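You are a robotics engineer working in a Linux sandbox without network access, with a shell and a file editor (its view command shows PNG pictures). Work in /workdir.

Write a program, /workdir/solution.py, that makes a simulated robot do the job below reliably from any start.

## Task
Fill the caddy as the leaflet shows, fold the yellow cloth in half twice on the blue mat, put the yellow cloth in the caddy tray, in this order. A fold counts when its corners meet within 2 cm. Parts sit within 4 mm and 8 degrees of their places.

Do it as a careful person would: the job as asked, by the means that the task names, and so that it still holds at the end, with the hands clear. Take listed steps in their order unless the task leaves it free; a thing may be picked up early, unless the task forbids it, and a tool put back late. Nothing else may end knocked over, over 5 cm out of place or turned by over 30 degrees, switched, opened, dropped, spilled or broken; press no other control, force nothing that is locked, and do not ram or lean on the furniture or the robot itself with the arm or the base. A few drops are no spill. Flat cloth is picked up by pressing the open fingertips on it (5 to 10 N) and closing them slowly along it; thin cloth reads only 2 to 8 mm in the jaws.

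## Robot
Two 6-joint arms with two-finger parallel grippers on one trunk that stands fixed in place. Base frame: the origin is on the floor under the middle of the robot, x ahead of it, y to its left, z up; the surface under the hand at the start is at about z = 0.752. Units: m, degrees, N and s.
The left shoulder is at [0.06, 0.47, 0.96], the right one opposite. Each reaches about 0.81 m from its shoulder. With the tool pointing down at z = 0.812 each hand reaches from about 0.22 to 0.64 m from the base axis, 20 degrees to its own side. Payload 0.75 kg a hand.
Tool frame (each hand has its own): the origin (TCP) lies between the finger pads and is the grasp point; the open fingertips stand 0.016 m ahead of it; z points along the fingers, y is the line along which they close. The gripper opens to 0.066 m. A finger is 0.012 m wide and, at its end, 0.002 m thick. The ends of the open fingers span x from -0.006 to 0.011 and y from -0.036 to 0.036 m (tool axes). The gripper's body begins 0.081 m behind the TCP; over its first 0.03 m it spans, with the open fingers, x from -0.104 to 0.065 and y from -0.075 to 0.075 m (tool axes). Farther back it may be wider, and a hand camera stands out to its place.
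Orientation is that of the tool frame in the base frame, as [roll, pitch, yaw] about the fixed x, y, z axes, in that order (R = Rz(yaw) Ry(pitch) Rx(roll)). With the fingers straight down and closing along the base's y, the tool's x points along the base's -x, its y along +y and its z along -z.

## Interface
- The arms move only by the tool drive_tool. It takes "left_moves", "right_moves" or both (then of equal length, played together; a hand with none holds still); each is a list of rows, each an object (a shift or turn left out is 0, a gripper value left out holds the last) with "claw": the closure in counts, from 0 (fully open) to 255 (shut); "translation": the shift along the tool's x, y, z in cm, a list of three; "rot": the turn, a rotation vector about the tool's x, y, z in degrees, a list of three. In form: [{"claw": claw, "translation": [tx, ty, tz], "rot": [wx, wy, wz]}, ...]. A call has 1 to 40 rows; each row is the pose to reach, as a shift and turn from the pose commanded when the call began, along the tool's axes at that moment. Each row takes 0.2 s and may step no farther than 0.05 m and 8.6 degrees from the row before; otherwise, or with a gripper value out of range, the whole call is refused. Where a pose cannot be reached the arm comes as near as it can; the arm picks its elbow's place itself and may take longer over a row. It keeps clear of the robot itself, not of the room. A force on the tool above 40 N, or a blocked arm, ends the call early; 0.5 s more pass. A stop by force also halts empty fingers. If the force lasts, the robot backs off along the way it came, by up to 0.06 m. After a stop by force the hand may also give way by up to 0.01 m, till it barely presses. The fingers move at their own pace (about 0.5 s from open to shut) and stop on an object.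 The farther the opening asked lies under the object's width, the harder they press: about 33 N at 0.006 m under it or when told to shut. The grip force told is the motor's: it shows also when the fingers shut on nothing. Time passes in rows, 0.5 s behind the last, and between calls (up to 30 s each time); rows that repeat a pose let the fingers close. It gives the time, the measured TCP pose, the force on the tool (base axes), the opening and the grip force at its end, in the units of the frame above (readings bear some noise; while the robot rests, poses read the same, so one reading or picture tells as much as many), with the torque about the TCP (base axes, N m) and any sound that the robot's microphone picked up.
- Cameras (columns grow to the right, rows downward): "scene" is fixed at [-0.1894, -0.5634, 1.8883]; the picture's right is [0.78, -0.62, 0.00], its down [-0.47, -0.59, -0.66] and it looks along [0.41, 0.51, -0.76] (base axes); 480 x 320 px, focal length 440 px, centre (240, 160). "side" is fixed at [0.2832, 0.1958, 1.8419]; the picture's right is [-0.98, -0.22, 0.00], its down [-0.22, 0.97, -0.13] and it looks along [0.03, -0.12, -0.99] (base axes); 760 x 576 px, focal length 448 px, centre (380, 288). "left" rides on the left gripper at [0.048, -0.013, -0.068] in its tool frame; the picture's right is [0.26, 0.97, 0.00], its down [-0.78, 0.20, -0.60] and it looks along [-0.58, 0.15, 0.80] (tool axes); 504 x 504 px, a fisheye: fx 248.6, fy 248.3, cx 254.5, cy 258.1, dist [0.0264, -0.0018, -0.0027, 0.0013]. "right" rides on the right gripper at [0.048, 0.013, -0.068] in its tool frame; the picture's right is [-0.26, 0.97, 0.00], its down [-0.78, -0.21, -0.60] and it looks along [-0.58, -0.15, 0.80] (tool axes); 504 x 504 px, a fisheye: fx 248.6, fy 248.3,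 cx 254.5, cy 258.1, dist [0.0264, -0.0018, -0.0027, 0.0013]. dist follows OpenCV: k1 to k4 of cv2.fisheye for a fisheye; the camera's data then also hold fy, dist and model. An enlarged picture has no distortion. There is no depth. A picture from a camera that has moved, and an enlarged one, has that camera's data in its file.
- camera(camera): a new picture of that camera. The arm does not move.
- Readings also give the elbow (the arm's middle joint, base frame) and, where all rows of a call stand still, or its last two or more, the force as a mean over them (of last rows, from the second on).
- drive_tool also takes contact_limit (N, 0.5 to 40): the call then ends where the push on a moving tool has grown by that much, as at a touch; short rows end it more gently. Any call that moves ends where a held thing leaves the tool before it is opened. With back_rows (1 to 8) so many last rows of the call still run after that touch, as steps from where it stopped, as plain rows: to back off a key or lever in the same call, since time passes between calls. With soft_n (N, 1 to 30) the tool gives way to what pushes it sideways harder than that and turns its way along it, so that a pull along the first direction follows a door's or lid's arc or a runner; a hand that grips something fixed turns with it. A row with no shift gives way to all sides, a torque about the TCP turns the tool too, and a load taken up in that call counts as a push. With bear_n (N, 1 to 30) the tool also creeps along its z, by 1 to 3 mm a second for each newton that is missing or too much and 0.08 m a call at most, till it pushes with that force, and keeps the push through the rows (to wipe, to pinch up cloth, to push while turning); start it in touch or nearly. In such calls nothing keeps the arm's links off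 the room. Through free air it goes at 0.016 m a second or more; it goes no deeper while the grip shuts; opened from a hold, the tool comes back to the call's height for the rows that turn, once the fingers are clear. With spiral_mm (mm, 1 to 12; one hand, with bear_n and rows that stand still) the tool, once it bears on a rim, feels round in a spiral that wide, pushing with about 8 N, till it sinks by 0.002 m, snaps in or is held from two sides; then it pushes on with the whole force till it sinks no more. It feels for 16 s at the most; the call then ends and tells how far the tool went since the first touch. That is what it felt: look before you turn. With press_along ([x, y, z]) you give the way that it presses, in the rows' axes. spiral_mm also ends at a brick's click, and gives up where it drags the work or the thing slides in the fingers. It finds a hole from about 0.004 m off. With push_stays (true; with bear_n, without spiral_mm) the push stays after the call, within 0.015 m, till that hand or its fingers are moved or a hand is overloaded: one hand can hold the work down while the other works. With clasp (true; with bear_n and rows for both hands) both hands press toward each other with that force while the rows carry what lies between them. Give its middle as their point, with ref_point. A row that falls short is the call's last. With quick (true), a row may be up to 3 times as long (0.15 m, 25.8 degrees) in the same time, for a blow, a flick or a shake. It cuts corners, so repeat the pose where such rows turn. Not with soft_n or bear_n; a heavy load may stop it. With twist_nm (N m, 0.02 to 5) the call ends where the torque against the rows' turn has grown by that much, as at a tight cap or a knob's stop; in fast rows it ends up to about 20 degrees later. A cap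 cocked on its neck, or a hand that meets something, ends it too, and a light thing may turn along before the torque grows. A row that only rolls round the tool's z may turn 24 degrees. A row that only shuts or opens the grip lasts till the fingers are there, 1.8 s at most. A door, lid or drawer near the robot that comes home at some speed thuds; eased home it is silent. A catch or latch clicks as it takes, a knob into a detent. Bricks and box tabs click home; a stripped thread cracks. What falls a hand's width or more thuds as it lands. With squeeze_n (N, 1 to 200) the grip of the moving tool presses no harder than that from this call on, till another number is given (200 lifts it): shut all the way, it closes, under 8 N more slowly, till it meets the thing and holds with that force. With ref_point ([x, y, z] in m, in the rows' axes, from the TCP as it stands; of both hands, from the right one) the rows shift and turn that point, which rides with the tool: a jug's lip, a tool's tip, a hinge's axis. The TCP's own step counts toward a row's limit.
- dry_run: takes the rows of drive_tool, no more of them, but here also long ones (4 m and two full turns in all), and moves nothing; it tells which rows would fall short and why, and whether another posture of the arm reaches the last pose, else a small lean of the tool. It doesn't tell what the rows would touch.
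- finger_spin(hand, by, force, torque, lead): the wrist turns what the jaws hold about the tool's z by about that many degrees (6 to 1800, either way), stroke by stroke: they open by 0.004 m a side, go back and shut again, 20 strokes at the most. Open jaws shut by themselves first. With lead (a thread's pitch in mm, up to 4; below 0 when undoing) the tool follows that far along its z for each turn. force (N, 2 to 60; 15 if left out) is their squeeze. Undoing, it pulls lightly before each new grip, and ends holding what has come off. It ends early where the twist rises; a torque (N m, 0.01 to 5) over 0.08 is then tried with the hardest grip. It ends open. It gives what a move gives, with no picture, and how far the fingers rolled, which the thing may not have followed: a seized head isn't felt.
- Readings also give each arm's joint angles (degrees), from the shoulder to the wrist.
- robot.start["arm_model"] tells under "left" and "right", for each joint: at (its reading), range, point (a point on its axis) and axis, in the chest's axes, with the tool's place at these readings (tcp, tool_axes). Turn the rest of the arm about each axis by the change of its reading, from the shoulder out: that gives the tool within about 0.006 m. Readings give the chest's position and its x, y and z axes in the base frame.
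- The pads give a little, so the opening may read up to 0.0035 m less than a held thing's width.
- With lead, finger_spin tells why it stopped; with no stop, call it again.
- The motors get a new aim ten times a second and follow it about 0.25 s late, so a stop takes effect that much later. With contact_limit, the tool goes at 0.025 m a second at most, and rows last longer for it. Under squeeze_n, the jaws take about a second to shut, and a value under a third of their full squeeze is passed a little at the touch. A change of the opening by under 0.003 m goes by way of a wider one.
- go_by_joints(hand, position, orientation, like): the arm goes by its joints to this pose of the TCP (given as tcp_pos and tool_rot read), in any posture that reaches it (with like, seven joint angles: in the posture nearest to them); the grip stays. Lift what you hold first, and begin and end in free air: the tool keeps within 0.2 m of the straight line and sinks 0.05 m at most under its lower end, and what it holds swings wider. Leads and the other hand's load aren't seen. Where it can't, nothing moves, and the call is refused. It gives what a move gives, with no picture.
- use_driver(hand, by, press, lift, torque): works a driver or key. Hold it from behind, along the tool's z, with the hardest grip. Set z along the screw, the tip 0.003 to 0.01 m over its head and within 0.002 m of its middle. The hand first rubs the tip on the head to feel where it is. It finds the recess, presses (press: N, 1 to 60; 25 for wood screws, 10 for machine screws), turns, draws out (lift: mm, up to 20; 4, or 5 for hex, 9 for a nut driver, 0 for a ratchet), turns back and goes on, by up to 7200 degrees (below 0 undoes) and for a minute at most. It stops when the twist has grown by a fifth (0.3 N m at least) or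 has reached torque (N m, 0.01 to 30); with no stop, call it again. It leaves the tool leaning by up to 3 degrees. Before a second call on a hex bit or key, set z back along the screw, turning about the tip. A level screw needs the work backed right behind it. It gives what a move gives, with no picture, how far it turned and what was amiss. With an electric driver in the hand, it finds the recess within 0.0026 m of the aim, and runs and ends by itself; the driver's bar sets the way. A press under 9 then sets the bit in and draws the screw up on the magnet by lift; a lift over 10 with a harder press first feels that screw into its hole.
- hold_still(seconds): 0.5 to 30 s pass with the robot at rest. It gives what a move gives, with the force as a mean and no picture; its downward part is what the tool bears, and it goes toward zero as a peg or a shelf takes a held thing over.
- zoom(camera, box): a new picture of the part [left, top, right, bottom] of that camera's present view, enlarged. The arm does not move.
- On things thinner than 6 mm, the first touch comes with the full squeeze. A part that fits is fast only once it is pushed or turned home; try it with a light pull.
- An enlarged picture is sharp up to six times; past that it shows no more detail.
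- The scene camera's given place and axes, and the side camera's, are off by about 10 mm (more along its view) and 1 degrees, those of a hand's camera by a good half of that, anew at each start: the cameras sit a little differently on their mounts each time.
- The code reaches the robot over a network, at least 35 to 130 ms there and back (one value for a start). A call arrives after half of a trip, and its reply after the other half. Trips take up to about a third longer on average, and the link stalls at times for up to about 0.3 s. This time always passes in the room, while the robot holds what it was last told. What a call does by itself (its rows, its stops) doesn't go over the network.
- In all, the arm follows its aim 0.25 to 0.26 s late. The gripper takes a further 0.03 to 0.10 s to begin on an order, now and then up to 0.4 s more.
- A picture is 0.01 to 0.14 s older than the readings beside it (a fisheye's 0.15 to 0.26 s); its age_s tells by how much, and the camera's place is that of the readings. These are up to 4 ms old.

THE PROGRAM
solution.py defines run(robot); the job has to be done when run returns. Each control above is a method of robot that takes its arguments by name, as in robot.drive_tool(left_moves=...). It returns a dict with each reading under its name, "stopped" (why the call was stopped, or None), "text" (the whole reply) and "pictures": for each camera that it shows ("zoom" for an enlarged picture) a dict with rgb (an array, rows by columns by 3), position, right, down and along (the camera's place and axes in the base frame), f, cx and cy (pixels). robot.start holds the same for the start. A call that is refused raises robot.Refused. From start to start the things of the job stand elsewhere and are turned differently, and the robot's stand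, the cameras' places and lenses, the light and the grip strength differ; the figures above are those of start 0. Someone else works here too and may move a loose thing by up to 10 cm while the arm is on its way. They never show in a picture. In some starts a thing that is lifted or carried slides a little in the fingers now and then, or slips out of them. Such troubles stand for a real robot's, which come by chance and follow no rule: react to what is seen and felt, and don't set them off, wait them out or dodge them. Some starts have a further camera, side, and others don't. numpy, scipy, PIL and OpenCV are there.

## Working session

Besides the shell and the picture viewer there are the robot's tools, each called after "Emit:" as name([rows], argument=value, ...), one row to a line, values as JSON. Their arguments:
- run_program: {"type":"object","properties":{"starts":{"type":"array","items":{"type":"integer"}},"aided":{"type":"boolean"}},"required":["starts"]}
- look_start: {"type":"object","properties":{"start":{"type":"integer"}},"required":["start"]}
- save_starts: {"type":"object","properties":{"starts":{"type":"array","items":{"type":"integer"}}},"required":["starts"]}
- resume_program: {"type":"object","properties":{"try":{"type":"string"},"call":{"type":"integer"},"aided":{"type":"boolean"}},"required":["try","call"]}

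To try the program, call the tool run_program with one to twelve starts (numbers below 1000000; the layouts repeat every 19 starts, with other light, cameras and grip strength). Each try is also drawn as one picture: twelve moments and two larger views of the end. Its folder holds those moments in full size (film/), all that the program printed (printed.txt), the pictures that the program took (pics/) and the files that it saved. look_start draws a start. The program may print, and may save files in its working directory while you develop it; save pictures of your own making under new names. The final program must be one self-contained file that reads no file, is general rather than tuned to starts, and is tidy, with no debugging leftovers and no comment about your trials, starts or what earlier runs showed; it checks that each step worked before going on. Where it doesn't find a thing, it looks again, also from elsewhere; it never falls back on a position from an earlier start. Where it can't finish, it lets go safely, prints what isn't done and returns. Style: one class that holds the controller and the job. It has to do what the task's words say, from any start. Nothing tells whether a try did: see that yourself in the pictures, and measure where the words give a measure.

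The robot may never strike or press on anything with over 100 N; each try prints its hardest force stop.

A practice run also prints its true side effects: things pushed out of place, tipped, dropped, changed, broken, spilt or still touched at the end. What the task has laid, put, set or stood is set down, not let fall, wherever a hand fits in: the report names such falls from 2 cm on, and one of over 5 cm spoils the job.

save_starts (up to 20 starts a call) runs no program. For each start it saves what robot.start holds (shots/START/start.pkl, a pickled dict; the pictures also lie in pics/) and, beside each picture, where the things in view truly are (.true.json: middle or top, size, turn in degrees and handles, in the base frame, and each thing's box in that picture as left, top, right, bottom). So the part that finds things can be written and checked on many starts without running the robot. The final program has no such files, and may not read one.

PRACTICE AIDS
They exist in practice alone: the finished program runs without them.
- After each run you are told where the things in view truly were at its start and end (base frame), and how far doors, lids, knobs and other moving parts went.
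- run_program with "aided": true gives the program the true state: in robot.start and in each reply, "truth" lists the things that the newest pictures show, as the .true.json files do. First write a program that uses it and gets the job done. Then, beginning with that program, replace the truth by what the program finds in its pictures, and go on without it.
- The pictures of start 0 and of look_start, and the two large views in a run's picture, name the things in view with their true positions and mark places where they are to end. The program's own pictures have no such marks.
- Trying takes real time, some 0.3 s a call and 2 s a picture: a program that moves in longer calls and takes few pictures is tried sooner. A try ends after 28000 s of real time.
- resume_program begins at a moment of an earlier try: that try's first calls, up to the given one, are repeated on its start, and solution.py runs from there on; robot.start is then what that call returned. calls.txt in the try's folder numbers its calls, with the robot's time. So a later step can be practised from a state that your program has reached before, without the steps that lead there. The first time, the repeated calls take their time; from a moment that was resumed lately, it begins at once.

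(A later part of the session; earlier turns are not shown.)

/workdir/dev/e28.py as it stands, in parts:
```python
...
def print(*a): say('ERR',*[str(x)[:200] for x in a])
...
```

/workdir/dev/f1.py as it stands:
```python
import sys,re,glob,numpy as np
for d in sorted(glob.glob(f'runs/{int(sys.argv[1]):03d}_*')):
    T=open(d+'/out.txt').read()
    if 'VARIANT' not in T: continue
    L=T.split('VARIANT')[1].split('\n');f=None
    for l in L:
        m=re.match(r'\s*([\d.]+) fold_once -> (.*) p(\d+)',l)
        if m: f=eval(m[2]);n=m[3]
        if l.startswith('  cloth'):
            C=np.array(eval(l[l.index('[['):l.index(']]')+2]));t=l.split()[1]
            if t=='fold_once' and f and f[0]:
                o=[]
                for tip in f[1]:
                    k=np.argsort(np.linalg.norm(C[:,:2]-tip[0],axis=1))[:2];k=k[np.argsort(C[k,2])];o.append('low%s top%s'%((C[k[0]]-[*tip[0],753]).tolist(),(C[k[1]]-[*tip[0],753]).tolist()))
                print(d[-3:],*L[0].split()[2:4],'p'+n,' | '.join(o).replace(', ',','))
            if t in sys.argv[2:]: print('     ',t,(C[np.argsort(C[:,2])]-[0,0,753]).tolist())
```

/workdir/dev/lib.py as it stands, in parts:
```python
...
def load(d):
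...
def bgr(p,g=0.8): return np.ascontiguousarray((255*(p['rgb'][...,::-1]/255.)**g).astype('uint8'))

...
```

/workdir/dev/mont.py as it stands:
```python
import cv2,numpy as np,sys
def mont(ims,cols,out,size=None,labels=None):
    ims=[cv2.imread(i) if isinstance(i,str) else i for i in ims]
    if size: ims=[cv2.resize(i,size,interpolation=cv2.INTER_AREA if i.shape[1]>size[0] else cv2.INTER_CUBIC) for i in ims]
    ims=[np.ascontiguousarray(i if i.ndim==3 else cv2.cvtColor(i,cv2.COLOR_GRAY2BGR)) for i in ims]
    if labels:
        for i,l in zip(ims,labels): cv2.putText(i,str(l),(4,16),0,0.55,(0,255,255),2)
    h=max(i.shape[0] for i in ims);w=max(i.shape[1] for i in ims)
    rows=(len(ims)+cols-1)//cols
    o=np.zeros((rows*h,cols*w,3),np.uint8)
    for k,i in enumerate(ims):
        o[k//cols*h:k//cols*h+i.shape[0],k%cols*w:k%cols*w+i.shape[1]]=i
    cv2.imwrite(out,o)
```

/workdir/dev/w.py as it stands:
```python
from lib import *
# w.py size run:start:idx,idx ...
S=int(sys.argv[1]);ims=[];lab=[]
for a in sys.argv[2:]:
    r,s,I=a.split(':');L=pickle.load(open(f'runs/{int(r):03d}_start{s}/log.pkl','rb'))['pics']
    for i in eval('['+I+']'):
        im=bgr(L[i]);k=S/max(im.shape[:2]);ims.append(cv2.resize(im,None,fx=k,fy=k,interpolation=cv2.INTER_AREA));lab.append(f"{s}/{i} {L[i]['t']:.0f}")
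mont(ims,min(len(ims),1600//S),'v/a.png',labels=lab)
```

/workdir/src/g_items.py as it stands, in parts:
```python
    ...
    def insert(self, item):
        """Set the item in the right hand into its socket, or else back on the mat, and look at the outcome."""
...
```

```bash
cd /workdir && cat src/g_items.py
```

```text
    # Finding the caddy and the items

    def close_up(self, hand, point, half):
        """An enlarged picture of what lies within some distance of a point."""
        picture = dict(self.arm[hand].view, camera=hand)
        self.place_eye(picture, *self.pose(hand))
        size = min(picture["f"] * np.arctan2(half, np.linalg.norm(point - picture["eye"])), 190)
        middle = np.clip(project(picture, point), size, picture["rgb"].shape[0] - size)
        return self.snap(hand, np.r_[middle - size, middle + size])

    def make_room(self, hand):
        """Take the other hand back to its own side."""
        other = HANDS[hand == "left"]
        if np.linalg.norm(self.pose(other)[0] - self.park_pose(other)[0]) > 0.03:
            self.park(other)

    def socket(self, item):
        origin, axes = self.caddy
        return at(origin[:2] + axes[:2, :2] @ item.socket, SOCKET_FLOOR), axes

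    def locate_caddy(self):
        self.make_room("right")
        for x, y, yaw in ((-0.03, -0.27, 40), (-0.05, -0.33, 0), (-0.03, -0.22, 70), (-0.08, -0.4, 20), (-0.06, -0.15, 40)):
            picture = self.look_at("right", np.array([x, y]), 0.38, yaw)
            score, pose = find_caddy(picture)
            if self.caddy is not None:
                guesses = [turned(self.caddy, yaw) for yaw in range(-9, 10, 3)]
                score, pose = max((score, pose), fit_caddy(picture, guesses, 0.024), key=lambda one: one[0])
            if score > 0.5 - 0.03 * len(self.placed):
                self.caddy = pose
                return picture
        raise RuntimeError("the caddy was not found")

    def in_socket(self, picture, item):
        """Whether a picture shows an item standing at the bottom of its socket."""
        socket = self.socket(item)
        shifts = np.concatenate([level_shifts(0.003, 0.0015) + height * UP for height in np.arange(-0.002, 0.032, 0.002)])
        score, pose = match(picture, item, socket, shifts, BAR_TOP, 0.002, 0.3)
        return score > 0.3 and match(picture, item, socket, level_shifts(0.003, 0.001), BAR_TOP, 0.002, 0.3)[0] > 0.85 * score

    def note_items(self, picture, least=0.55):
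        """Note where a picture shows the loose items; gives the names of those that it shows."""
        found = {item.name: find_item(picture, item, self.caddy) for item in ITEMS if item not in self.placed}
        found = {name: pose for name, (score, pose) in found.items() if score > least}
        self.seen.update(found)
        return set(found)

    def survey(self, wanted, near=None):
        """Look over the table, first near a place and then from more sides, until the wanted items have been seen."""
        views = [("left", -0.08, 0.27, -60), ("left", -0.05, 0.12, 0), ("left", -0.02, 0.33, 10), ("left", -0.12, 0.36, -100),
                 ("right", -0.05, -0.1, 40), ("right", -0.03, -0.3, 0), ("right", -0.1, -0.4, 70), ("right", 0.08, -0.3, 90)]
        if near is not None:
            views.sort(key=lambda view: np.linalg.norm(view[1:3] - near[:2]))
        missing = {item.name for item in wanted}
        for least in (0.55, 0.38):
            for hand, x, y, yaw in views:
                self.make_room(hand)
                picture = self.look_at(hand, np.array([x, y]), 0.38, yaw)
                missing -= self.note_items(picture, least)
                if hand == "left" and y > 0.2:
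                    self.heap = np.pad(cloth_outline(picture, 0.765)[::4], ((0, 0), (0, 1)), constant_values=0.79)
                if not missing:
                    return
        raise RuntimeError(f"the {min(missing)} was not found")

    def obstacles(self, item, caddy=True):
        """Points on all that stands on the table, but for one item."""
        things = [(other, self.socket(other) if other in self.placed else self.seen.get(other.name))
                  for other in ITEMS if other is not item] + [(CADDY, self.caddy)] * caddy
        return np.concatenate([np.ones((1, 3))] + [pose[0] + shape.edges[::5, :3] @ pose[1].T
                                                   for shape, pose in things if pose is not None])

    # Planning how to hold an item

    def reaches(self, hand, pose, reach=0.59):
        if np.linalg.norm(pose[0] - WRIST_BEHIND * pose[1][:, 2] - self.shoulder(hand)) > reach:
            return False
        try:
            q = self.posture(hand, *pose)
        except RuntimeError:
            return False
        return q[4] > 0.2 and abs(q[5]) < 2.6

    def best_hold(self, hand, item, pose, grasp, gap, lift=0.05):
        """The tool's pose that holds an item at a place with the most room round the hand, and that room."""
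        points, options = self.obstacles(item), [(-1, None, -1)]
        for turn in np.arange(0, 360 if is_upright(pose) else 1, 90 if item.square else 15):
            hold = compose(turned(pose, turn), inverse(grasp))
            twist = abs(wrap(heading(hold[1][:, 1]) - 90 - self.outward(hand, pose[0])))
            if twist < 135 and self.reaches(hand, hold) and self.reaches(hand, raised(hold, lift), 0.595):
                room = hand_distance(points, hold, gap)
                options.append((min(room, 0.014) - 2.5e-5 * twist, hold, room))
        return max(options, key=lambda option: option[0])[1:]

    def grasp_of(self, item, tilt):
        """An item's pose in the tool's axes. A steep tilt is for one that lies, so the fingertips stay off the table."""
        axes, lean = frame(0, tilt), np.radians(90 - abs(tilt))
        back = TIP_AHEAD - (item.width / 2 - 0.002 - 0.006 * np.sin(lean)) / np.cos(lean) if abs(tilt) > 45 else 0
        return inverse((min(item.grip, 0.05 if abs(tilt) == 90 else 1) * UP - back * axes[:, 2], axes))

    def plan_grasp(self, hand, item, goal):
        """How a hand can take an item so as to leave it at a goal: the tool's pose, its opening and the grasp."""
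        pose = self.seen[item.name]
        tilts = range(0, 25, 3) if is_upright(pose) else (55, -50) if is_upright(goal) else (-90, 90)
        for least, spare in ((0.005, 0.022), (0.003, 0.014), (0.0005, 0.009)):
            for tilt in tilts:
                grasp, gap = self.grasp_of(item, tilt), 2 * item.radius + spare
                first, last = ((p[0], p[1] * [-1, -1, 1]) if tilt > 45 and not is_upright(p) else p for p in (pose, goal))
                hold, room = self.best_hold(hand, item, first, grasp, gap, 0.07)
                if room > least and self.best_hold(hand, item, last, grasp, item.width + 0.008)[1] > least:
                    return hold, gap, grasp
        return None

    def free_spot(self, item, hands=HANDS):
        """A free place on the mat within easy reach of some hands."""
        spots = disc(0.22, 0.01)
        spots = spots[np.abs(spots).max(1) < MAT_HALF - 0.035]
        room = np.linalg.norm(spots[:, None] - np.r_[self.obstacles(item), self.heap][:, :2], axis=-1).min(1)
        far = np.max([np.linalg.norm(spots - self.shoulder(hand)[:2], axis=1) for hand in hands], 0)
        wide = 0.07 if is_upright(self.seen.get(item.name, self.caddy)) else 0.11
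        return spots[np.argmin(far + 5 * np.maximum(wide - room, 0))]

    def next_step(self, item):
        """The hand that is to move an item next, and where to."""
        pose, yaw = self.seen[item.name], heading(self.caddy[1][:, 0])
        relay = standing(self.free_spot(item), yaw, MAT_TOP)
        nearest = sorted(HANDS, key=lambda hand: np.linalg.norm(pose[0] - self.shoulder(hand)))
        steps = [("right", self.socket(item))] * bool(is_upright(pose)) + [(hand, relay) for hand in nearest]
        if not is_upright(pose):
            steps += [(hand, lying(item, relay[0], self.outward(hand, relay[0]) + turn, MAT_TOP, 0.05))
                      for hand in nearest for turn in (95, -95)]
        for hand, goal in steps:
            if self.plan_grasp(hand, item, goal):
                return hand, goal
        return None, None

    # Moving items

    def aim_at(self, hand, item, goal):
        """Go over an item and look at it closely, following it if it has been moved; tells if it is there."""
        for _ in range(3):
            pose, plan = self.seen[item.name], self.plan_grasp(hand, item, goal)
            if plan is None:
                return False
            middle = pose[0] + 0.55 * item.height * pose[1][:, 2]
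            if is_upright(pose):
                self.travel(hand, raised(plan[0], item.height - item.grip + TIP_AHEAD + 0.012), gap=plan[1], rest=2)
                picture = self.look(hand)
            else:
                picture = self.look_at(hand, middle[:2], 0.22)
            self.note_items(picture)
            if np.linalg.norm(self.seen[item.name][0] - pose[0]) < 0.006:
                score, pose = fit_resting(self.close_up(hand, middle, 0.06), item, [self.seen[item.name]])
                self.seen[item.name] = pose
                if score < 0.36:
                    del self.seen[item.name]
                return score >= 0.36
        return False

    def pick(self, hand, item, goal):
        """Take an item; tells if it is held."""
        self.make_room(hand)
        plan = self.aim_at(hand, item, goal) and self.plan_grasp(hand, item, goal)
        if not plan:
            return False
        hold, gap, self.grasp = plan
        pose = self.seen.pop(item.name)
        above = raised(hold, item.height - item.grip + TIP_AHEAD + 0.008 if is_upright(pose) else 0.04)
        self.travel(hand, above, gap=gap, rest=1)
        self.settle({hand: above}, 0.002)
        self.follow({hand: [hold]}, pace=0.015, rest=1)
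        self.settle({hand: hold}, tries=2)
        self.jaws([hand], 0, rows=5)
        self.jaws([hand], 0, rows=2)
        if abs(self.gap(hand) - item.width) > 0.006:
            self.let_go(hand, item)
            return False
        self.grasp = compose(inverse(self.pose(hand)), pose)[0] * [1, 0, 1], self.grasp[1]
        return True

    def let_go(self, hand, item):
        """Open the fingers and lift them clear of an item."""
        self.jaws([hand], max(2 * item.radius + 0.008, self.gap(hand) + 0.004), rows=4)
        position, axes = self.pose(hand)
        height = item.height - item.grip + TIP_AHEAD + 0.012
        for back in (0, 0.02, 0.04):
            end = position + height * UP - at(back * along(self.outward(hand, position)), 0), axes
            if self.reaches(hand, end, 0.597):
                break
        self.follow({hand: [(position + height * 0.7 * UP, axes), end]}, pace=0.015, rest=1)

    def check_grasp(self, hand, item):
        """Measure how an item sits in the fingers; gives the picture, or None if the item is gone."""
        if self.gap(hand) < 0.005:
            return None
        foot, axes = compose(self.pose(hand), self.grasp)
        picture = self.close_up(hand, foot + 0.5 * item.grip * axes[:, 2], 0.06)
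        if self.grasp[1][0, 2] < 0.6:
            self.last_fit = picture, fit_held(picture, item, self.grasp)
            self.grasp = self.last_fit[1][1]
        picture["known"] = [(item, compose(picture["tool"], self.grasp))] + [(other, self.socket(other)) for other in self.placed]
        return picture

    def carried_room(self, item, pose, points):
        """The room round the hand and the item in it, which may slide some way down."""
        foot, axes = compose(pose, self.grasp)
        spine = foot + np.linspace(0, item.height, 5)[:, None] * axes[:, 2]
        high = points[points[:, 2] > spine[:, 2].min() - 0.03]
        beside = np.linalg.norm(high[:, None, :2] - spine[:, :2], axis=-1).min(initial=1) - item.radius * (1.4 if item.square else 1)
        return min(beside, hand_distance(points, pose, item.width))

    def bring(self, hand, item, end):
        """Carry the held item to a pose of the tool, low over the table and round what stands there."""
        start, points = self.pose(hand), np.r_[self.obstacles(item, caddy=False), self.heap]
        low = start[0][2] + 0.018 + 0.02 * (ground(start[0], self.caddy) == SOCKET_FLOOR)
        bends = (start[0] + end[0])[:2] / 2 + disc(0.27, 0.03)
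        bends = bends[(bends[:, 0] > min(start[0][0], -0.17)) & (bends[:, 0] < 0.15) & (bends[:, 1] < max(start[0][1], 0.4))]
        lengths = sum(np.linalg.norm(bends - pose[0][:2], axis=1) ** 1.05 for pose in (start, end))
        for z in (max(low, end[0][2]), start[0][2] + 0.15):
            first, last = (at(start[0], z), start[1]), (at(end[0], z), end[1])
            least = min(0.015, *(self.carried_room(item, pose, points) - 0.0015 for pose in (first, last)))
            for bend in bends[np.argsort(lengths)[:120]]:
                way = [first, (at(bend, z), start[1]), last]
                if all(self.reaches(hand, pose, 0.597) for pose in way) and all(
                        self.carried_room(item, pose, points) > least
                        for pose in self.spaced({hand: way}, 0.012)[hand] if pose[0][2] > z - 0.002):
                    return self.follow({hand: way + [end]}, pace=0.025, rest=2)
        return self.follow({hand: [raised(start, 0.02), end]}, pace=0.02, rest=2)

    def hold_for(self, hand, item, goal):
        """The tool's pose that stands the held item upright at a goal, with the hand's present heading."""
        yaw = heading(compose(self.pose(hand), self.grasp)[1][:, 0])
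        yaw -= wrap(yaw - heading(goal[1][:, 0]), 90) * item.square
        return compose(standing(goal[0], yaw, goal[0][2]), inverse(self.grasp))

    def put_down(self, hand, item, goal):
        """Set the held item down on the mat."""
        if not is_upright(goal) and compose(self.pose(hand), self.grasp)[1][2, 0] < 0:
            goal = goal[0], goal[1] * [-1, -1, 1]
        hold = self.best_hold(hand, item, goal, self.grasp, item.width + 0.008, 0.02)[0]
        if hold is None:
            raise RuntimeError(f"the {item.name} cannot be set down")
        if not is_upright(compose(self.pose(hand), self.grasp)):
            self.follow({hand: [raised(self.pose(hand), 0.06)]}, pace=0.02)
        self.bring(hand, item, raised(hold, 0.018 + 0.02 * (abs(self.grasp[1][0, 2]) > 0.6)))
        if is_upright(goal) and self.check_grasp(hand, item):
            hold = self.hold_for(hand, item, goal)
        if self.gap(hand) < 0.005:
            return
        self.follow({hand: [raised(hold, 0.005)]}, pace=0.008, rest=1)
        self.settle({hand: raised(hold, 0.005)}, 0.002, 2)
        self.drive({hand: self.joint_path(hand, [raised(hold, height) for height in (0.003, 0.001, 0, 0, 0)])},
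                   pushes=[0, 0, 0.5, 1, 1])
        self.seen[item.name] = goal
        self.let_go(hand, item)

    def enter_socket(self, item):
        """Carry the item in the right hand over the tray to its socket and start it in; gives the tool's final pose."""
        hand, depth = "right", BAR_TOP - SOCKET_FLOOR
        hold = self.best_hold(hand, item, self.socket(item), self.grasp, item.width + 0.008)[0]
        if hold is None:
            return None
        self.bring(hand, item, (hold[0] + (depth + 0.011) * UP - 0.07 * self.caddy[1][:, 0], hold[1]))
        for nudge in [None, 0, 0] + [0.0018 * along(yaw) for yaw in (0, 120, 240, 60, 180, 300)]:
            if np.ndim(nudge) == 0:
                picture = self.check_grasp(hand, item)
                if picture is None:
                    return None
                score, pose = fit_caddy(picture, [self.caddy], 0.006, 0.08)
                self.caddy_score = score
                if score < 0.35:
                    return None
                self.caddy = pose
            hold = self.hold_for(hand, item, self.socket(item))
            if not self.reaches(hand, raised(hold, depth + 0.008), 0.598) or hand_distance(self.obstacles(item), hold, item.width) < 0:
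                return None
            if nudge is None:
                self.follow({hand: [(at(self.pose(hand)[0], hold[0][2] + depth + 0.009), hold[1]), raised(hold, depth + 0.008)]}, pace=0.02, rest=2)
                continue
            aim = hold[0] + at(nudge * np.ones(2), 0), hold[1]
            self.follow({hand: [raised(aim, depth + 0.004)]}, pace=0.008, rest=1)
            self.settle({hand: raised(aim, depth + 0.003)}, 0.0008)
            self.follow({hand: [raised(aim, depth - 0.008)]}, pace=0.003, rest=2)
            if self.pose(hand)[0][2] - hold[0][2] < depth - 0.004:
                return hold
            self.follow({hand: [raised(aim, depth + 0.004)]}, pace=0.008, rest=2)
        return None

    def insert(self, item):
        """Set the item in the right hand into its socket, or else back on the mat, and look at the outcome."""
        hand, hold = "right", self.enter_socket(item)
        if hold is not None:
            self.follow({hand: [hold]}, pace=0.006, rest=1)
            self.drive({hand: self.joint_path(hand, [hold] * 3)}, pushes=[1, 2, 2])
            self.let_go(hand, item)
            if self.in_socket(self.close_up(hand, self.socket(item)[0] + 0.6 * item.height * UP, 0.06), item):
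                return True
        elif self.gap(hand) > 0.005:
            self.put_down(hand, item, standing(self.free_spot(item), heading(self.caddy[1][:, 0]), MAT_TOP))
        return self.in_socket(self.locate_caddy(), item)

    def fill_caddy(self):
        """Bring the items into their sockets in the leaflet's order; the left hand passes them on by way of the mat."""
        self.locate_caddy()
        self.survey(ITEMS)
        for item in ITEMS:
            hand = "left"
            for _ in range(12):
                if item.name not in self.seen:
                    self.survey([item], self.pose(hand)[0])
                hand, goal = self.next_step(item)
                if hand is None:
                    del self.seen[item.name]
                    hand = "left"
                elif not self.pick(hand, item, goal):
                    continue
                elif goal[0][2] != SOCKET_FLOOR:
                    self.put_down(hand, item, goal)
                elif self.insert(item):
                    self.placed.append(item)
                    break
            else:
                raise RuntimeError(f"the {item.name} is not in its socket")
```

```bash
cd /workdir && cat src/c_shapes.py
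```

```text
# Colours once the mat has been given its known one: ranges of hue, saturation and brightness.
MAT_COLOUR = np.array([55, 80, 105], np.float32)
BLUE, WHITE, RED, DARK, GREEN, ORANGE, PURPLE, VAGUE = range(1, 9)
COLOURS = {DARK: (-180, 180, 0, 0.36, 0, 72), WHITE: (-180, 180, 0, 0.155, 112, 999),
           BLUE: (-163, -135, 0.56, 1, 50, 999), RED: (-18, 12, 0.42, 1, 40, 999), GREEN: (115, 170, 0.33, 1, 35, 999),
           ORANGE: (12, 33, 0.56, 1, 70, 999), PURPLE: (-115, -55, 0.2, 1, 40, 999)}


def colour_labels(image):
    hue, saturation, brightness = np.moveaxis(cv2.cvtColor(image, cv2.COLOR_RGB2HSV), -1, 0)
    labels = np.zeros(hue.shape, np.uint8)
    for colour, limits in COLOURS.items():
        labels[np.all([(value >= limits[2 * k]) & (value <= limits[2 * k + 1])
                       for k, value in enumerate((wrap(hue), saturation, brightness))], 0)] = colour
    return labels


def label_at(picture, points):
    pixels = np.rint(project(picture, points)).astype(int)
    rows, columns = picture["labels"].shape
    return picture["labels"][np.clip(pixels[..., 1], 0, rows - 1), np.clip(pixels[..., 0], 0, columns - 1)]


def solid(sides, profile, shift=(0, 0), stretch=(1, 1)):
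    """Points on the edges of a turned or square body; its profile is rows of height, radius (mm) and colour.

    Each row of the result is a point, its piece of edge, the normals of its own and of the next face,
    and the colours of these two.
    """
    angles = (np.arange(sides + 1) + 0.5) * 2 * np.pi / sides
    ring = np.c_[np.cos(angles), np.sin(angles)] / np.cos(np.pi / sides) * stretch
    grid = np.array([np.c_[ring * r + shift, np.full(sides + 1, z)] for z, r, _ in profile]) / 1000
    normals = unit(np.cross(grid[1:, 1:] - grid[:-1, :-1], grid[1:, :-1] - grid[:-1, 1:]))
    rows = []
    for k, j in np.ndindex(normals.shape[:2]):
        corners = [grid[k, j], grid[k, j + 1], grid[k + 1, j + 1], grid[k + 1, j], grid[k, j]]
        others = [(max(k - 1, 0), j), (k, (j + 1) % sides), (min(k + 1, len(normals) - 1), j), (k, j - 1)]
        for a, b, other in zip(corners, corners[1:], others):
            count = int(np.ceil(np.linalg.norm(b - a) / 0.003))
            rows += [np.r_[a + (n + 0.5) / count * (b - a), (b - a) / count, normals[k, j], normals[other],
                           profile[k][2], profile[other[0]][2]] for n in range(count)]
    return np.array(rows)


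def make_item(name, sides, grip, socket, key, profile):
    """An item with the height of its grip, the place of its socket along the bar (mm) and its telling colours."""
    profile = [(0, 0, profile[0][2])] + profile + [(profile[-1][0], 0, profile[-1][2])]
    heights, radii, colours = np.array(profile).T / [[1000], [1000], [1]]
    return SimpleNamespace(
        name=name, square=sides == 4, edges=solid(sides, profile), heights=heights, radii=radii,
        faded=0.009, height=heights[-1], radius=radii.max(), width=2 * radii[1], grip=grip / 1000, socket=np.array([0.1, socket / 1000]),
        keys={c: np.mean(heights[np.nonzero(colours == c)[0][[0, -1]] + [0, colours[-1] != c]]) for c in key})


# The kit in the leaflet's order. The sockets lie in that order along the bar, from its left end.
ITEMS = [
    make_item("mist bottle", 32, 58, 76, (WHITE, BLUE),
              [(0, 16, VAGUE), (14.5, 16, BLUE), (65, 16, VAGUE), (74, 16, VAGUE), (84, 10.5, WHITE), (110.2, 10.5, WHITE), (112, 8.8, WHITE)]),
    make_item("dusting brush", 32, 56, 33, (RED, DARK),
              [(0, 12, RED), (49.5, 12, VAGUE), (61, 11, DARK), (83, 15.5, DARK), (89, 12, DARK), (93, 6.7, DARK)]),
    make_item("swab box", 4, 62, -8, (GREEN,), [(0, 13, GREEN), (80, 13, GREEN)]),
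    make_item("lens pen", 32, 66, -45, (ORANGE,), [(0, 10, DARK), (58, 10, ORANGE), (90, 9.8, ORANGE), (92, 8, ORANGE)]),
    make_item("dropper bottle", 32, 54, -80, (PURPLE, WHITE),
              [(0, 11.5, PURPLE), (56, 11.5, PURPLE), (62.5, 7.9, WHITE), (72.7, 7.9, WHITE), (86, 4, WHITE)]),
]

BAR_TOP, BAR_FRONT, SOCKET_FLOOR = 0.784, 0.072, 0.754
TRAY_MIDDLE, CADDY_HALF = np.array([-0.028, 0]), np.array([0.128, 0.1])
CADDY = SimpleNamespace(heights=[0], radii=[0], faded=0, edges=np.concatenate(
    [solid(4, [(2, 1, WHITE), (34, 1, WHITE), (34, 0, WHITE)], (100, 0), (28, 100)),
     solid(4, [(2, 100, WHITE), (17, 100, WHITE), (17, 0, WHITE)], (-28, 0))]
    + [solid(4 if item.square else 32, [(34, half + 1, WHITE), (34, half, WHITE), (33, half, WHITE)], 1000 * item.socket)
       for item in ITEMS for half in [1000 * item.radii[1] + 1.5]]))


def finger_distance(points, gap):
    """Rough distance from the fingers of points given in the tool's axes."""
    x, y, back = points[..., 0], np.abs(points[..., 1]) - gap / 2, TIP_AHEAD - points[..., 2]
    return np.max([-back, -0.004 - 0.17 * back - x, x - TIP_CORNER - 0.35 * back, -y, y - 0.003 - 0.32 * back], 0)


def hand_distance(points, pose, gap):
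    """Least distance of some points from the fingers and the gripper's body."""
    local = (points - pose[0]) @ pose[1]
    body = np.max([local[:, 2] + 0.081, -0.104 - local[:, 0], local[:, 0] - 0.09, np.abs(local[:, 1]) - 0.075], 0)
    return np.minimum(finger_distance(local, gap), body).min(initial=1)


def hands_apart(first, second):
    """The room between two hands at given poses, each taken as a cluster of balls."""
    balls = np.array([[0, 0, -40], [0, -45, -110], [0, 45, -110], [-75, 0, -120], [-35, 0, -120], [40, 0, -90],
                      [0, 0, -150], [0, 0, -200]]) / 1000
    one, other = (position + balls @ axes.T for position, axes in (first, second))
    return np.linalg.norm(one[:, None] - other, axis=-1).min() - 0.066


def clear_of_fingers(picture, points):
    """Which points the fingers do not hide from their hand's camera."""
    position, axes = picture["tool"]
    reach = np.minimum(np.arange(0.02, 0.13, 0.003), np.linalg.norm(points - picture["eye"], axis=1)[:, None] - 0.004)
    passed = (picture["eye"] + reach[..., None] * unit(points - picture["eye"])[:, None] - position) @ axes
    return finger_distance(passed, picture["gap"]).min(1) > 0.0005


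def in_view(picture, points):
    """Which points a hand camera's picture covers and the fingers leave free."""
    pixels, size = project(picture, points), np.array(picture["rgb"].shape[1::-1])
    return (((pixels > 4) & (pixels < size - 5)).all(1) & (unit(points - picture["eye"]) @ picture["axes"][:, 2] > 0.5)
            & clear_of_fingers(picture, points))


def covers(picture, shape, pose, points):
    """Which points a turned shape hides."""
    passed = points[:, None] + np.arange(0.002, 0.12, 0.002)[:, None] * unit(picture["eye"] - points)[:, None]
    x, y, z = np.moveaxis((passed - pose[0]) @ pose[1], -1, 0)
    return (np.hypot(x, y) < np.interp(z, shape.heights, shape.radii, 0, 0) - 4e-4).any(1)


def contour(picture, shape, pose, floor=0.0):
    """The visible outlines of a shape's colours: points, outward directions, colours and shares of the whole."""
    origin, axes = pose
    edges = shape.edges
    view = unit((picture["eye"] - origin) @ axes - edges[:, :3])
    keep = ((edges[:, 6:9] * view).sum(1) > 0) & (((edges[:, 9:12] * view).sum(1) <= 0) | (edges[:, 12] != edges[:, 13]))
    edges, view = edges[keep], view[keep]
    points, outward = origin + edges[:, :3] @ axes.T, np.cross(edges[:, 3:6], view) @ axes.T
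    colours = np.where(edges[:, 2] < shape.faded, VAGUE, edges[:, 12])
    keep = ~covers(picture, shape, pose, points) & (points[:, 2] > floor)
    shares = np.linalg.norm(outward, axis=1) * (colours != VAGUE) * keep
    keep &= in_view(picture, points)
    for other, place in picture.get("known", ()):
        keep &= other is shape or ~covers(picture, other, place, points)
    return points[keep], unit(outward[keep]), colours[keep], shares[keep] / (shares.sum() + 1e-9)


def match(picture, shape, pose, shifts=np.zeros((1, 3)), floor=0.0, width=0.0025, least=0.45):
    """The shift at which a shape's colours end best at its outlines, as a score up to 1 and a pose."""
    points, outward, colours, shares = contour(picture, shape, pose, floor)
    inside, outside = (label_at(picture, points + step * outward + shifts[:, None]) == colours for step in (-width, width))
    scores = (inside & ~outside) @ shares / max(shares.sum(), least)
    return scores.max(), (pose[0] + shifts[scores >= 0.97 * scores.max()].mean(0), pose[1])


def edge_offsets(picture, points, outward, reach):
    """How far outside of some outline points the strongest edge lies, its strength, and a pixel's size there."""
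    pixel = np.median(np.linalg.norm(points - picture["eye"], axis=1)) / picture["f"]
    steps = np.linspace(-1, 1, 25) * max(reach, 2 * pixel)
    near, far = (sample(picture["image"], project(picture, points[:, None] + (steps + s)[:, None] * outward[:, None]))
                 for s in (-pixel, pixel))
    slope = np.linalg.norm(np.sqrt(far) - np.sqrt(near), axis=-1)
    peak = (slope / (slope.max(1, keepdims=True) + 1e-6)) ** 8
    return peak @ steps / (peak.sum(1) + 1e-6), np.minimum(slope.max(1), 1), pixel


def refine(picture, shape, pose, shifts, turns, pivot, floor=0.0):
    """Fit a shape to a picture's edges. Shifts and turns about the pivot are its freedoms, as long as their spreads."""
    shifts, turns = np.reshape(shifts, (-1, 3)), np.reshape(turns, (-1, 3))
    origin, axes = pose
    x = np.zeros(len(shifts) + len(turns))
    for reach in (0.003, 0.002, 0.0015, 0.001, 0.001):
        points, outward, colours, _ = contour(picture, shape, pose, floor)
        if len(points) < 10:
            break
        off, strength, pixel = edge_offsets(picture, points, outward, reach)
        right = label_at(picture, points + (off - max(0.001, 2 * pixel))[:, None] * outward) == colours
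        weight = (np.where(right | (colours == VAGUE), 1, 0.3) * strength
                  / (1 + (3 * off / max(reach, 2 * pixel)) ** 2) / (0.0006 + 0.5 * pixel) ** 2)
        jacobian = np.c_[outward @ shifts.T, np.cross(points - pivot, outward) @ turns.T]
        x += np.linalg.solve(jacobian.T * weight @ jacobian + np.eye(len(x)), jacobian.T * weight @ off - x)
        turn = rot(x[len(shifts):] @ turns)
        pose = pivot + turn @ (origin - pivot) + x[:len(shifts)] @ shifts, turn @ axes
    return pose


def sharpness(picture, shape, pose):
    """How well edges in the picture run along a shape's outlines, from 0 to 1."""
    points, outward, _, _ = contour(picture, shape, pose)
    if len(points) < 10:
        return 0.0
    off, strength, _ = edge_offsets(picture, points, outward, 0.0012)
    return np.sum(np.minimum(2 * strength, 1) * np.exp(-(off / 0.0004) ** 2)) / max(len(points), 60)


def fit_held(picture, item, grasp):
    """An item's pose in the fingers, which is taken to be the known one unless another fits clearly better."""
    pivot, tool = picture["tool"]
    foot, axes = compose(picture["tool"], grasp)
    across = np.outer(np.arange(-0.009, 0.0091, 0.0015), tool[:, 0])
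    guesses = [((foot, axes), 0.015, 0.06)]
    for tilt in range(-24, 25, 6):
        turn = rot(tool[:, 1] * np.radians(tilt))
        for slide in np.arange(-0.008 if tilt == 0 else 0, 0.04, 0.004 if tilt == 0 else 0.012):
            shifts = (across[:, None] + np.outer(np.arange(-1, 2) * (0.0013 if tilt == 0 else 0.004), UP)).reshape(-1, 3)
            guess = pivot + turn @ (foot - pivot) - slide * UP, turn @ axes
            score, guess = match(picture, item, guess, shifts, width=0.002)
            if score > 0.25:
                guesses.append((guess, 0.05, -0.06 * (tilt != 0)))
    fits = []
    for guess, play, bonus in guesses:
        pose = refine(picture, item, guess, tool.T * [[0.002], [0.0005], [0.003]],
                      tool.T * [[0.005], [play], [0.01 * item.square]], pivot)
        fits.append((sharpness(picture, item, pose) + 0.3 * match(picture, item, pose, width=0.0015)[0] + bonus, pose))
    score, pose = max(fits, key=lambda one: one[0])
    return score, compose(inverse(picture["tool"]), pose)


def ground(xy, caddy=None):
    """The height of what a thing rests on at a place."""
    if caddy is not None:
        local = (xy[:2] - caddy[0][:2]) @ caddy[1][:2, :2]
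        if (np.abs(local) < CADDY_HALF).all():
            return BAR_TOP if local[0] > BAR_FRONT else SOCKET_FLOOR
    return MAT_TOP if np.abs(xy[:2]).max() < MAT_HALF else TABLE_TOP


def standing(xy, yaw, z):
    return at(xy, z), rot(UP * np.radians(yaw))


def lying(item, xy, yaw, z, height):
    """An item on its side, its x axis upward and its top towards a heading, with some height of it over a place."""
    axes = rot(UP * np.radians(yaw + 180)) @ rot([0, -np.pi / 2, 0])
    return at(xy, z + item.width / 2) - height * axes[:, 2], axes


def is_upright(pose):
    return pose[1][2, 2] > 0.9


def level_shifts(radius, step):
    return np.pad(disc(radius, step), ((0, 0), (0, 1)))


def fit_resting(picture, item, guesses, radius=0.012):
    """The best of some poses of an item on the table, fitted to a picture, with its score."""
    shifts = level_shifts(radius, radius / 6)
    score, pose = max((match(picture, item, guess, shifts) for guess in guesses), key=lambda found: found[0])
    if score > 0.25:
        pose = refine(picture, item, pose, 0.005 * np.eye(3)[:2], UP * 0.2 * (item.square or not is_upright(pose)),
                      pose[0] + pose[1][:, 2] * item.height / 2)
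        score = match(picture, item, pose)[0]
    return score, pose


def find_item(picture, item, caddy):
    """Search a picture for an item, standing or lying; gives its score and pose."""
    upright, fallen = [], []
    for colour, height in item.keys.items():
        for blob in blobs(opened(picture["labels"] == colour, 2), 12)[:8]:
            pixel = np.mean(np.nonzero(blob), 1)[::-1]
            xy = on_plane(picture, pixel, TABLE_TOP + height)
            area = blob.sum() * (np.linalg.norm(at(xy, TABLE_TOP + height) - picture["eye"]) / picture["f"]) ** 2
            if not 4e-5 < area < 0.006 or np.abs(xy).max() > 0.62:
                continue
            for z in (TABLE_TOP, BAR_TOP):
                xy = on_plane(picture, pixel, z + height)
                if z == TABLE_TOP or ground(xy, caddy) == z:
                    upright.append([standing(xy, yaw, max(z, min(ground(xy, caddy), SOCKET_FLOOR)))
                                    for yaw in range(0, 90, 15 if item.square else 90)])
            xy = on_plane(picture, pixel, TABLE_TOP + item.radius)
            fallen.append([lying(item, xy, yaw, min(ground(xy, caddy), SOCKET_FLOOR), height) for yaw in range(0, 360, 12)])
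    found = [fit_resting(picture, item, guesses, 0.018) for guesses in upright]
    if not any(score > 0.8 for score, _ in found):
        found += [fit_resting(picture, item, guesses) for guesses in fallen]
    return max(found, key=lambda one: one[0], default=(0.0, None))


def fit_caddy(picture, guesses, radius, least=0.45):
    shifts = level_shifts(radius, radius / 6)
    pose = max((match(picture, CADDY, guess, shifts, width=0.003) for guess in guesses), key=lambda found: found[0])[1]
    pose = refine(picture, CADDY, pose, 0.005 * np.eye(3)[:2], UP * 0.03, pose[0] + 0.1 * pose[1][:, 0])
    return match(picture, CADDY, pose, least=least)[0], pose


def find_caddy(picture):
    """Search a picture for the caddy; gives its score and pose."""
    guesses = []
    white = cv2.morphologyEx((picture["labels"] == WHITE).astype(np.uint8), cv2.MORPH_CLOSE, np.ones((5, 5)))
    for blob in blobs(opened(white, 5), 2000):
        middle, size, angle = cv2.minAreaRect(on_plane(picture, outline(blob)[0], TABLE_TOP + 0.02).astype(np.float32))
        if 0.15 < min(size) and max(size) < 0.34:
            guesses += [standing(middle, angle + turn + nudge, TABLE_TOP) for turn in range(0, 360, 90) for nudge in (-3, 0, 3)]
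    return fit_caddy(picture, guesses, 0.021) if guesses else (0.0, None)


def turned(pose, degrees):
    return pose[0], rot(UP * np.radians(degrees)) @ pose[1]


def compose(first, second):
    return first[0] + first[1] @ second[0], first[1] @ second[1]


def inverse(pose):
    return -pose[0] @ pose[1], pose[1].T


def raised(pose, height):
    return pose[0] + height * UP, pose[1]
```

```bash
cd /workdir
python3 dev/s.py 38 all | grep -E "==|check|fold_again" | cut -c1-150; python3 dev/f1.py 38 fold_again
```

```text
== 114 0 0.015 0.056 (0.009, 28)
== 115 0.0005 0.015 0.0725 (0.008, 20)
== 117 0.0005 0 0.0725 (0.009, 28)
 check True [291,141,299,128] 9.7 p38
 L27 fold_again d[13,18,21,92,103,104]
 check True [140,141,129,155] 11.8 p41
 check False [148,137,151,172] 29.1 p44
== 118 0 0.015 0.0725 (0.008, 20)
 check True [284,141,304,135] 13.8 p43
 STOP( the force on ) L22 fold_again d[43,73,78,100,114,137]
 check True [170,143,140,151] 24.6 p46
 check False [211,167,276,125] 20.2 p50
== 119 0.0005 0.015 0.056 (0.011, 35)
 check True [288,141,308,138] 7.3 p27
 L24 fold_again d[6,12,14,16,18,19]
 check True [139,147,144,149] 5.8 p30
 check False [168,136,155,173] 32.0 p33
== 120 0 0 0.0725 (0.009, 28)
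 check True [298,143,305,147] 3.8 p15
 L25 fold_again d[11,13,13,68,74,80]
 check True [143,145,145,146] 5.6 p18
 check False [172,137,153,186] 38.5 p21
== 121 0.0005 0 0.056 (0.008, 20)
 check True [286,136,306,143] 10.4 p32
 L28 fold_again d[7,14,15,20,21,24]
 check True [139,140,145,152] 8.0 p35
 check False [224,96,140,139] 18.2 p38
== 123 0.0005 0.015 0.0725 (0.009, 28)
 check True [288,145,302,147] 3.9 p15
 L29 fold_again d[15,17,20,21,27,30]
 check True [139,147,141,145] 9.0 p18
 check False [174,119,166,154] 37.1 p21
 check True [296,137,305,138] 7.1 p39
 L27 fold_again d[5,5,5,101,104,104]
 check True [145,136,152,134] 10.4 p42
== 124 0 0 0.056 (0.008, 20)
== 125 0.0005 0 0.0725 (0.011, 35)
 check True [273,145,301,141] 9.1 p13
 STOP( the force on ) L22 fold_again d[18,32,38,144,171,178]
 check False [211,127,144,163] 25.3 p16
 check True [286,132,306,137] 12.2 p44
 STOP( the force on ) L19 fold_again d[42,83,90,92,119,128]
 check False [181,126,139,137] 32.3 p47
== 126 0 0.015 0.0725 (0.009, 28)
 check True [297,132,307,133] 14.7 p18
 L22 fold_again d[5,13,15,16,18,18]
 check True [141,144,145,147] 4.9 p21
 check False [171,109,154,176] 40.3 p24
== 132 0 0 0.056 (0.009, 28)
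 check True [289,132,303,135] 11.3 p38
 L18 fold_again d[7,22,24,172,184,189]
 check False [200,157,155,164] 14.7 p41
117 0.0005 0 p37 low[-3,3,0] top[3,-3,6] | low[-2,-2,0] top[7,6,2]
      fold_again [[-137, -153, 0], [-127, -145, 1], [-57, -86, 4], [-145, -140, 10]]
118 0 0.015 p42 low[-3,2,0] top[-5,0,0] | low[-10,-4,0] top[4,-15,0]
      fold_again [[-170, -80, 0], [-181, 19, 5], [-143, -113, 8], [-96, -57, 9]]
119 0.0005 0.015 p26 low[2,4,1] top[0,-4,14] | low[-3,-2,0] top[-2,4,2]
      fold_again [[-144, -147, 0], [-142, -142, 1], [-138, -141, 14], [-150, -142, 17]]
120 0 0 p14 low[0,2,4] top[-5,1,16] | low[-1,-2,0] top[-3,-4,17]
      fold_again [[-145, -130, 0], [-91, -80, 2], [-143, -123, 8], [-150, -133, 12]]
121 0.0005 0 p31 low[3,6,1] top[-8,-7,20] | low[-2,-1,0] top[0,7,2]
      fold_again [[-138, -147, 0], [-137, -140, 1], [-141, -142, 14], [-121, -141, 15]]
123 0.0005 0.015 p14 low[-3,2,0] top[-23,-4,6] | low[-4,-3,0] top[-19,7,19]
      fold_again [[-159, -129, 0], [-176, -126, 2], [-147, -120, 3], [-156, -124, 20]]
123 0.0005 0.015 p38 low[-2,6,0] top[-1,-4,15] | low[-3,-2,0] top[-1,-4,16]
      fold_again [[-149, -145, 0], [-150, -150, 1], [-153, -146, 3], [-70, -83, 6]]
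125 0.0005 0 p12 low[-2,3,0] top[3,-4,2] | low[9,-14,0] top[-3,0,12]
      fold_again [[-191, 66, 0], [-151, -107, 0], [-173, -77, 8], [-153, -100, 17]]
125 0.0005 0 p43 low[-2,3,0] top[4,-5,2] | low[-4,-2,0] top[3,9,21]
      fold_again [[-194, 6, -2], [-152, -115, 0], [-93, -57, 3], [-179, -84, 6]]
126 0 0.015 p17 low[0,3,3] top[1,-2,13] | low[-3,-1,0] top[-2,4,2]
      fold_again [[-135, -153, 0], [-134, -148, 1], [-126, -145, 11], [-138, -151, 18]]
132 0 0 p37 low[-4,0,0] top[-1,-5,24] | low[-3,-2,0] top[0,4,2]
      fold_again [[-161, 19, 0], [-119, -165, 0], [-116, -159, 2], [-133, -150, 12]]
```

```bash
cd /workdir && python3 dev/w.py 520 "38:120:15,18" "38:119:27,30" "38:126:18,21"; ls runs/038_start120; tail -c 1500 runs/038_start120/printed.txt; python3 - <<'E'
import pickle
L=pickle.load(open('/workdir/runs/038_start120/log.pkl','rb'))
print(L['truth']['yellow cloth'])
E
```

```text
calls.txt
ck_filled.pkl
film
film.png
items.pkl
log.pkl
out.txt
pics
printed.txt
solution.py
{'name': 'yellow cloth', 'centre': [0.482, 0.085, 0.766], 'corners': [[0.467, 0.268, 0.767], [0.476, -0.093, 0.759], [0.503, -0.104, 0.763], [0.49, 0.258, 0.757]], 'top_z': 0.797, 'own_corners': [[0.411, 0.108, 0.753], [0.479, 0.265, 0.763], [0.414, 0.072, 0.753], [0.503, -0.104, 0.763]], 'lies_open': 0.31}
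```

View /workdir/v/a.png

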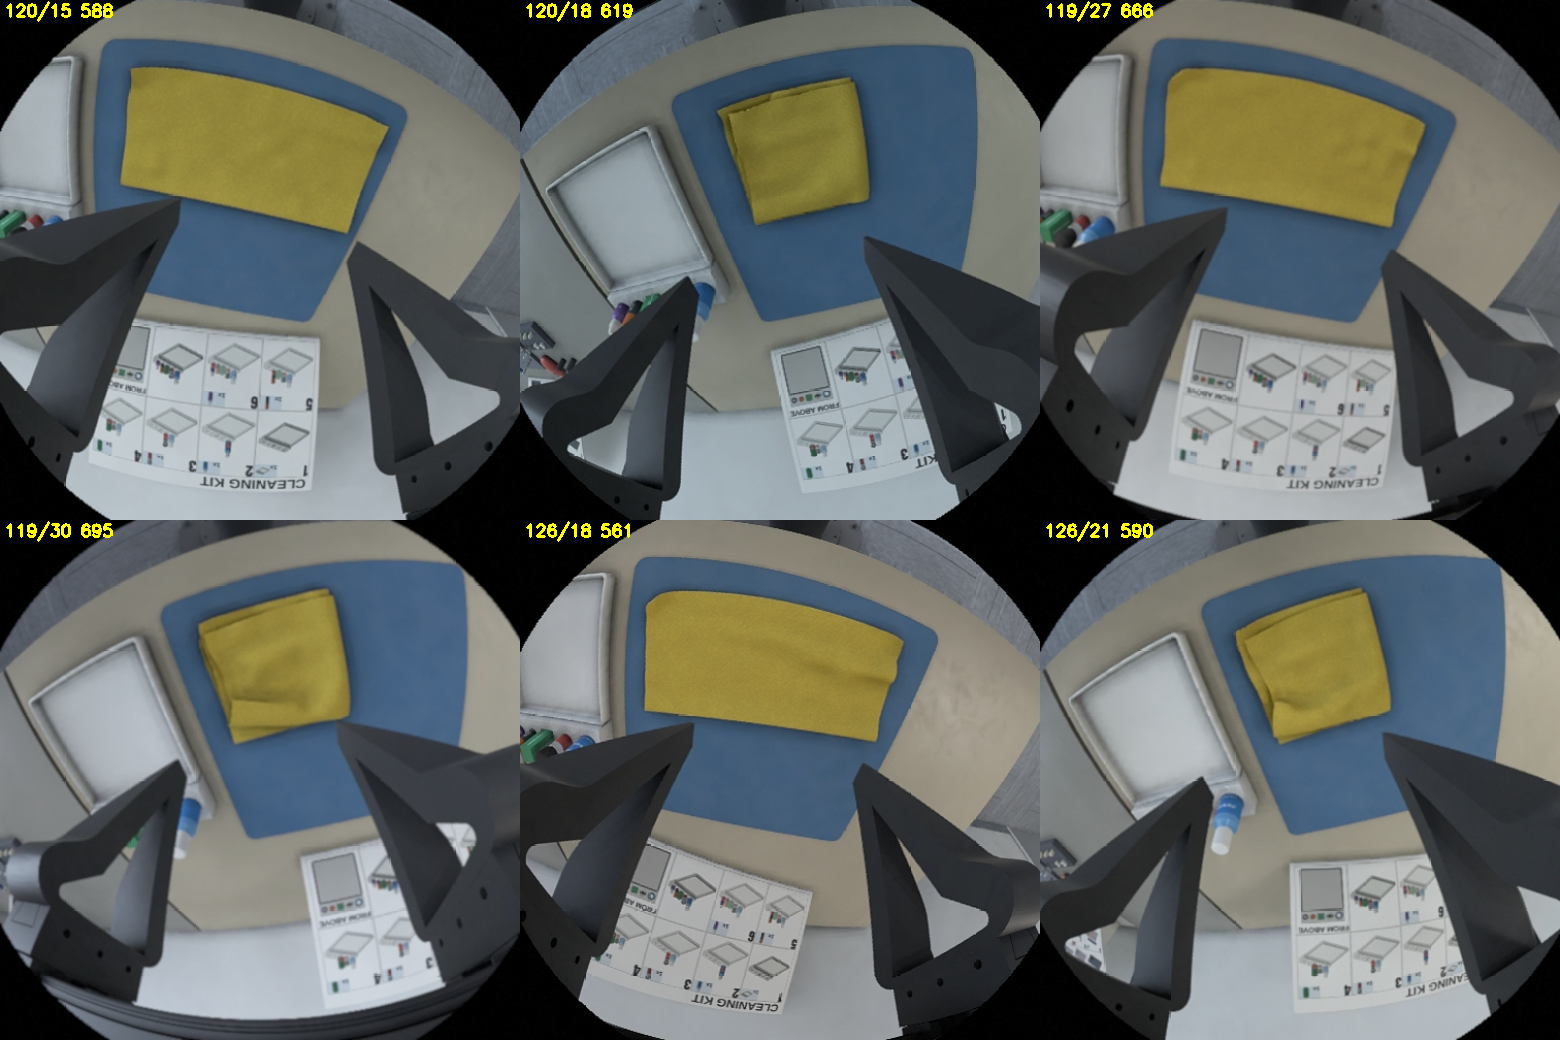

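```bash
cd /workdir && python3 - <<'E'
import sys;sys.path.insert(0,'dev')
from lib import *
ims=[];lab=[]
for s,I in ((120,(16,17,19)),(119,(28,29,31))):
    L=pickle.load(open(f'runs/038_start{s}/log.pkl','rb'))['pics']
    for i in I:
        im=bgr(L[i]);print(im.shape)
        g=cv2.cvtColor(im,cv2.COLOR_BGR2LAB);g[...,0]=cv2.createCLAHE(3,(3,3)).apply(g[...,0]);im=cv2.cvtColor(g,cv2.COLOR_LAB2BGR)
        ims.append(cv2.resize(im,(520,520),interpolation=cv2.INTER_AREA));lab.append(f'{s}/{i}')
mont(ims,3,'v/a.png',labels=lab)
E
```

```text
(504, 504, 3)
(504, 504, 3)
(504, 504, 3)
(504, 504, 3)
(504, 504, 3)
(504, 504, 3)
```

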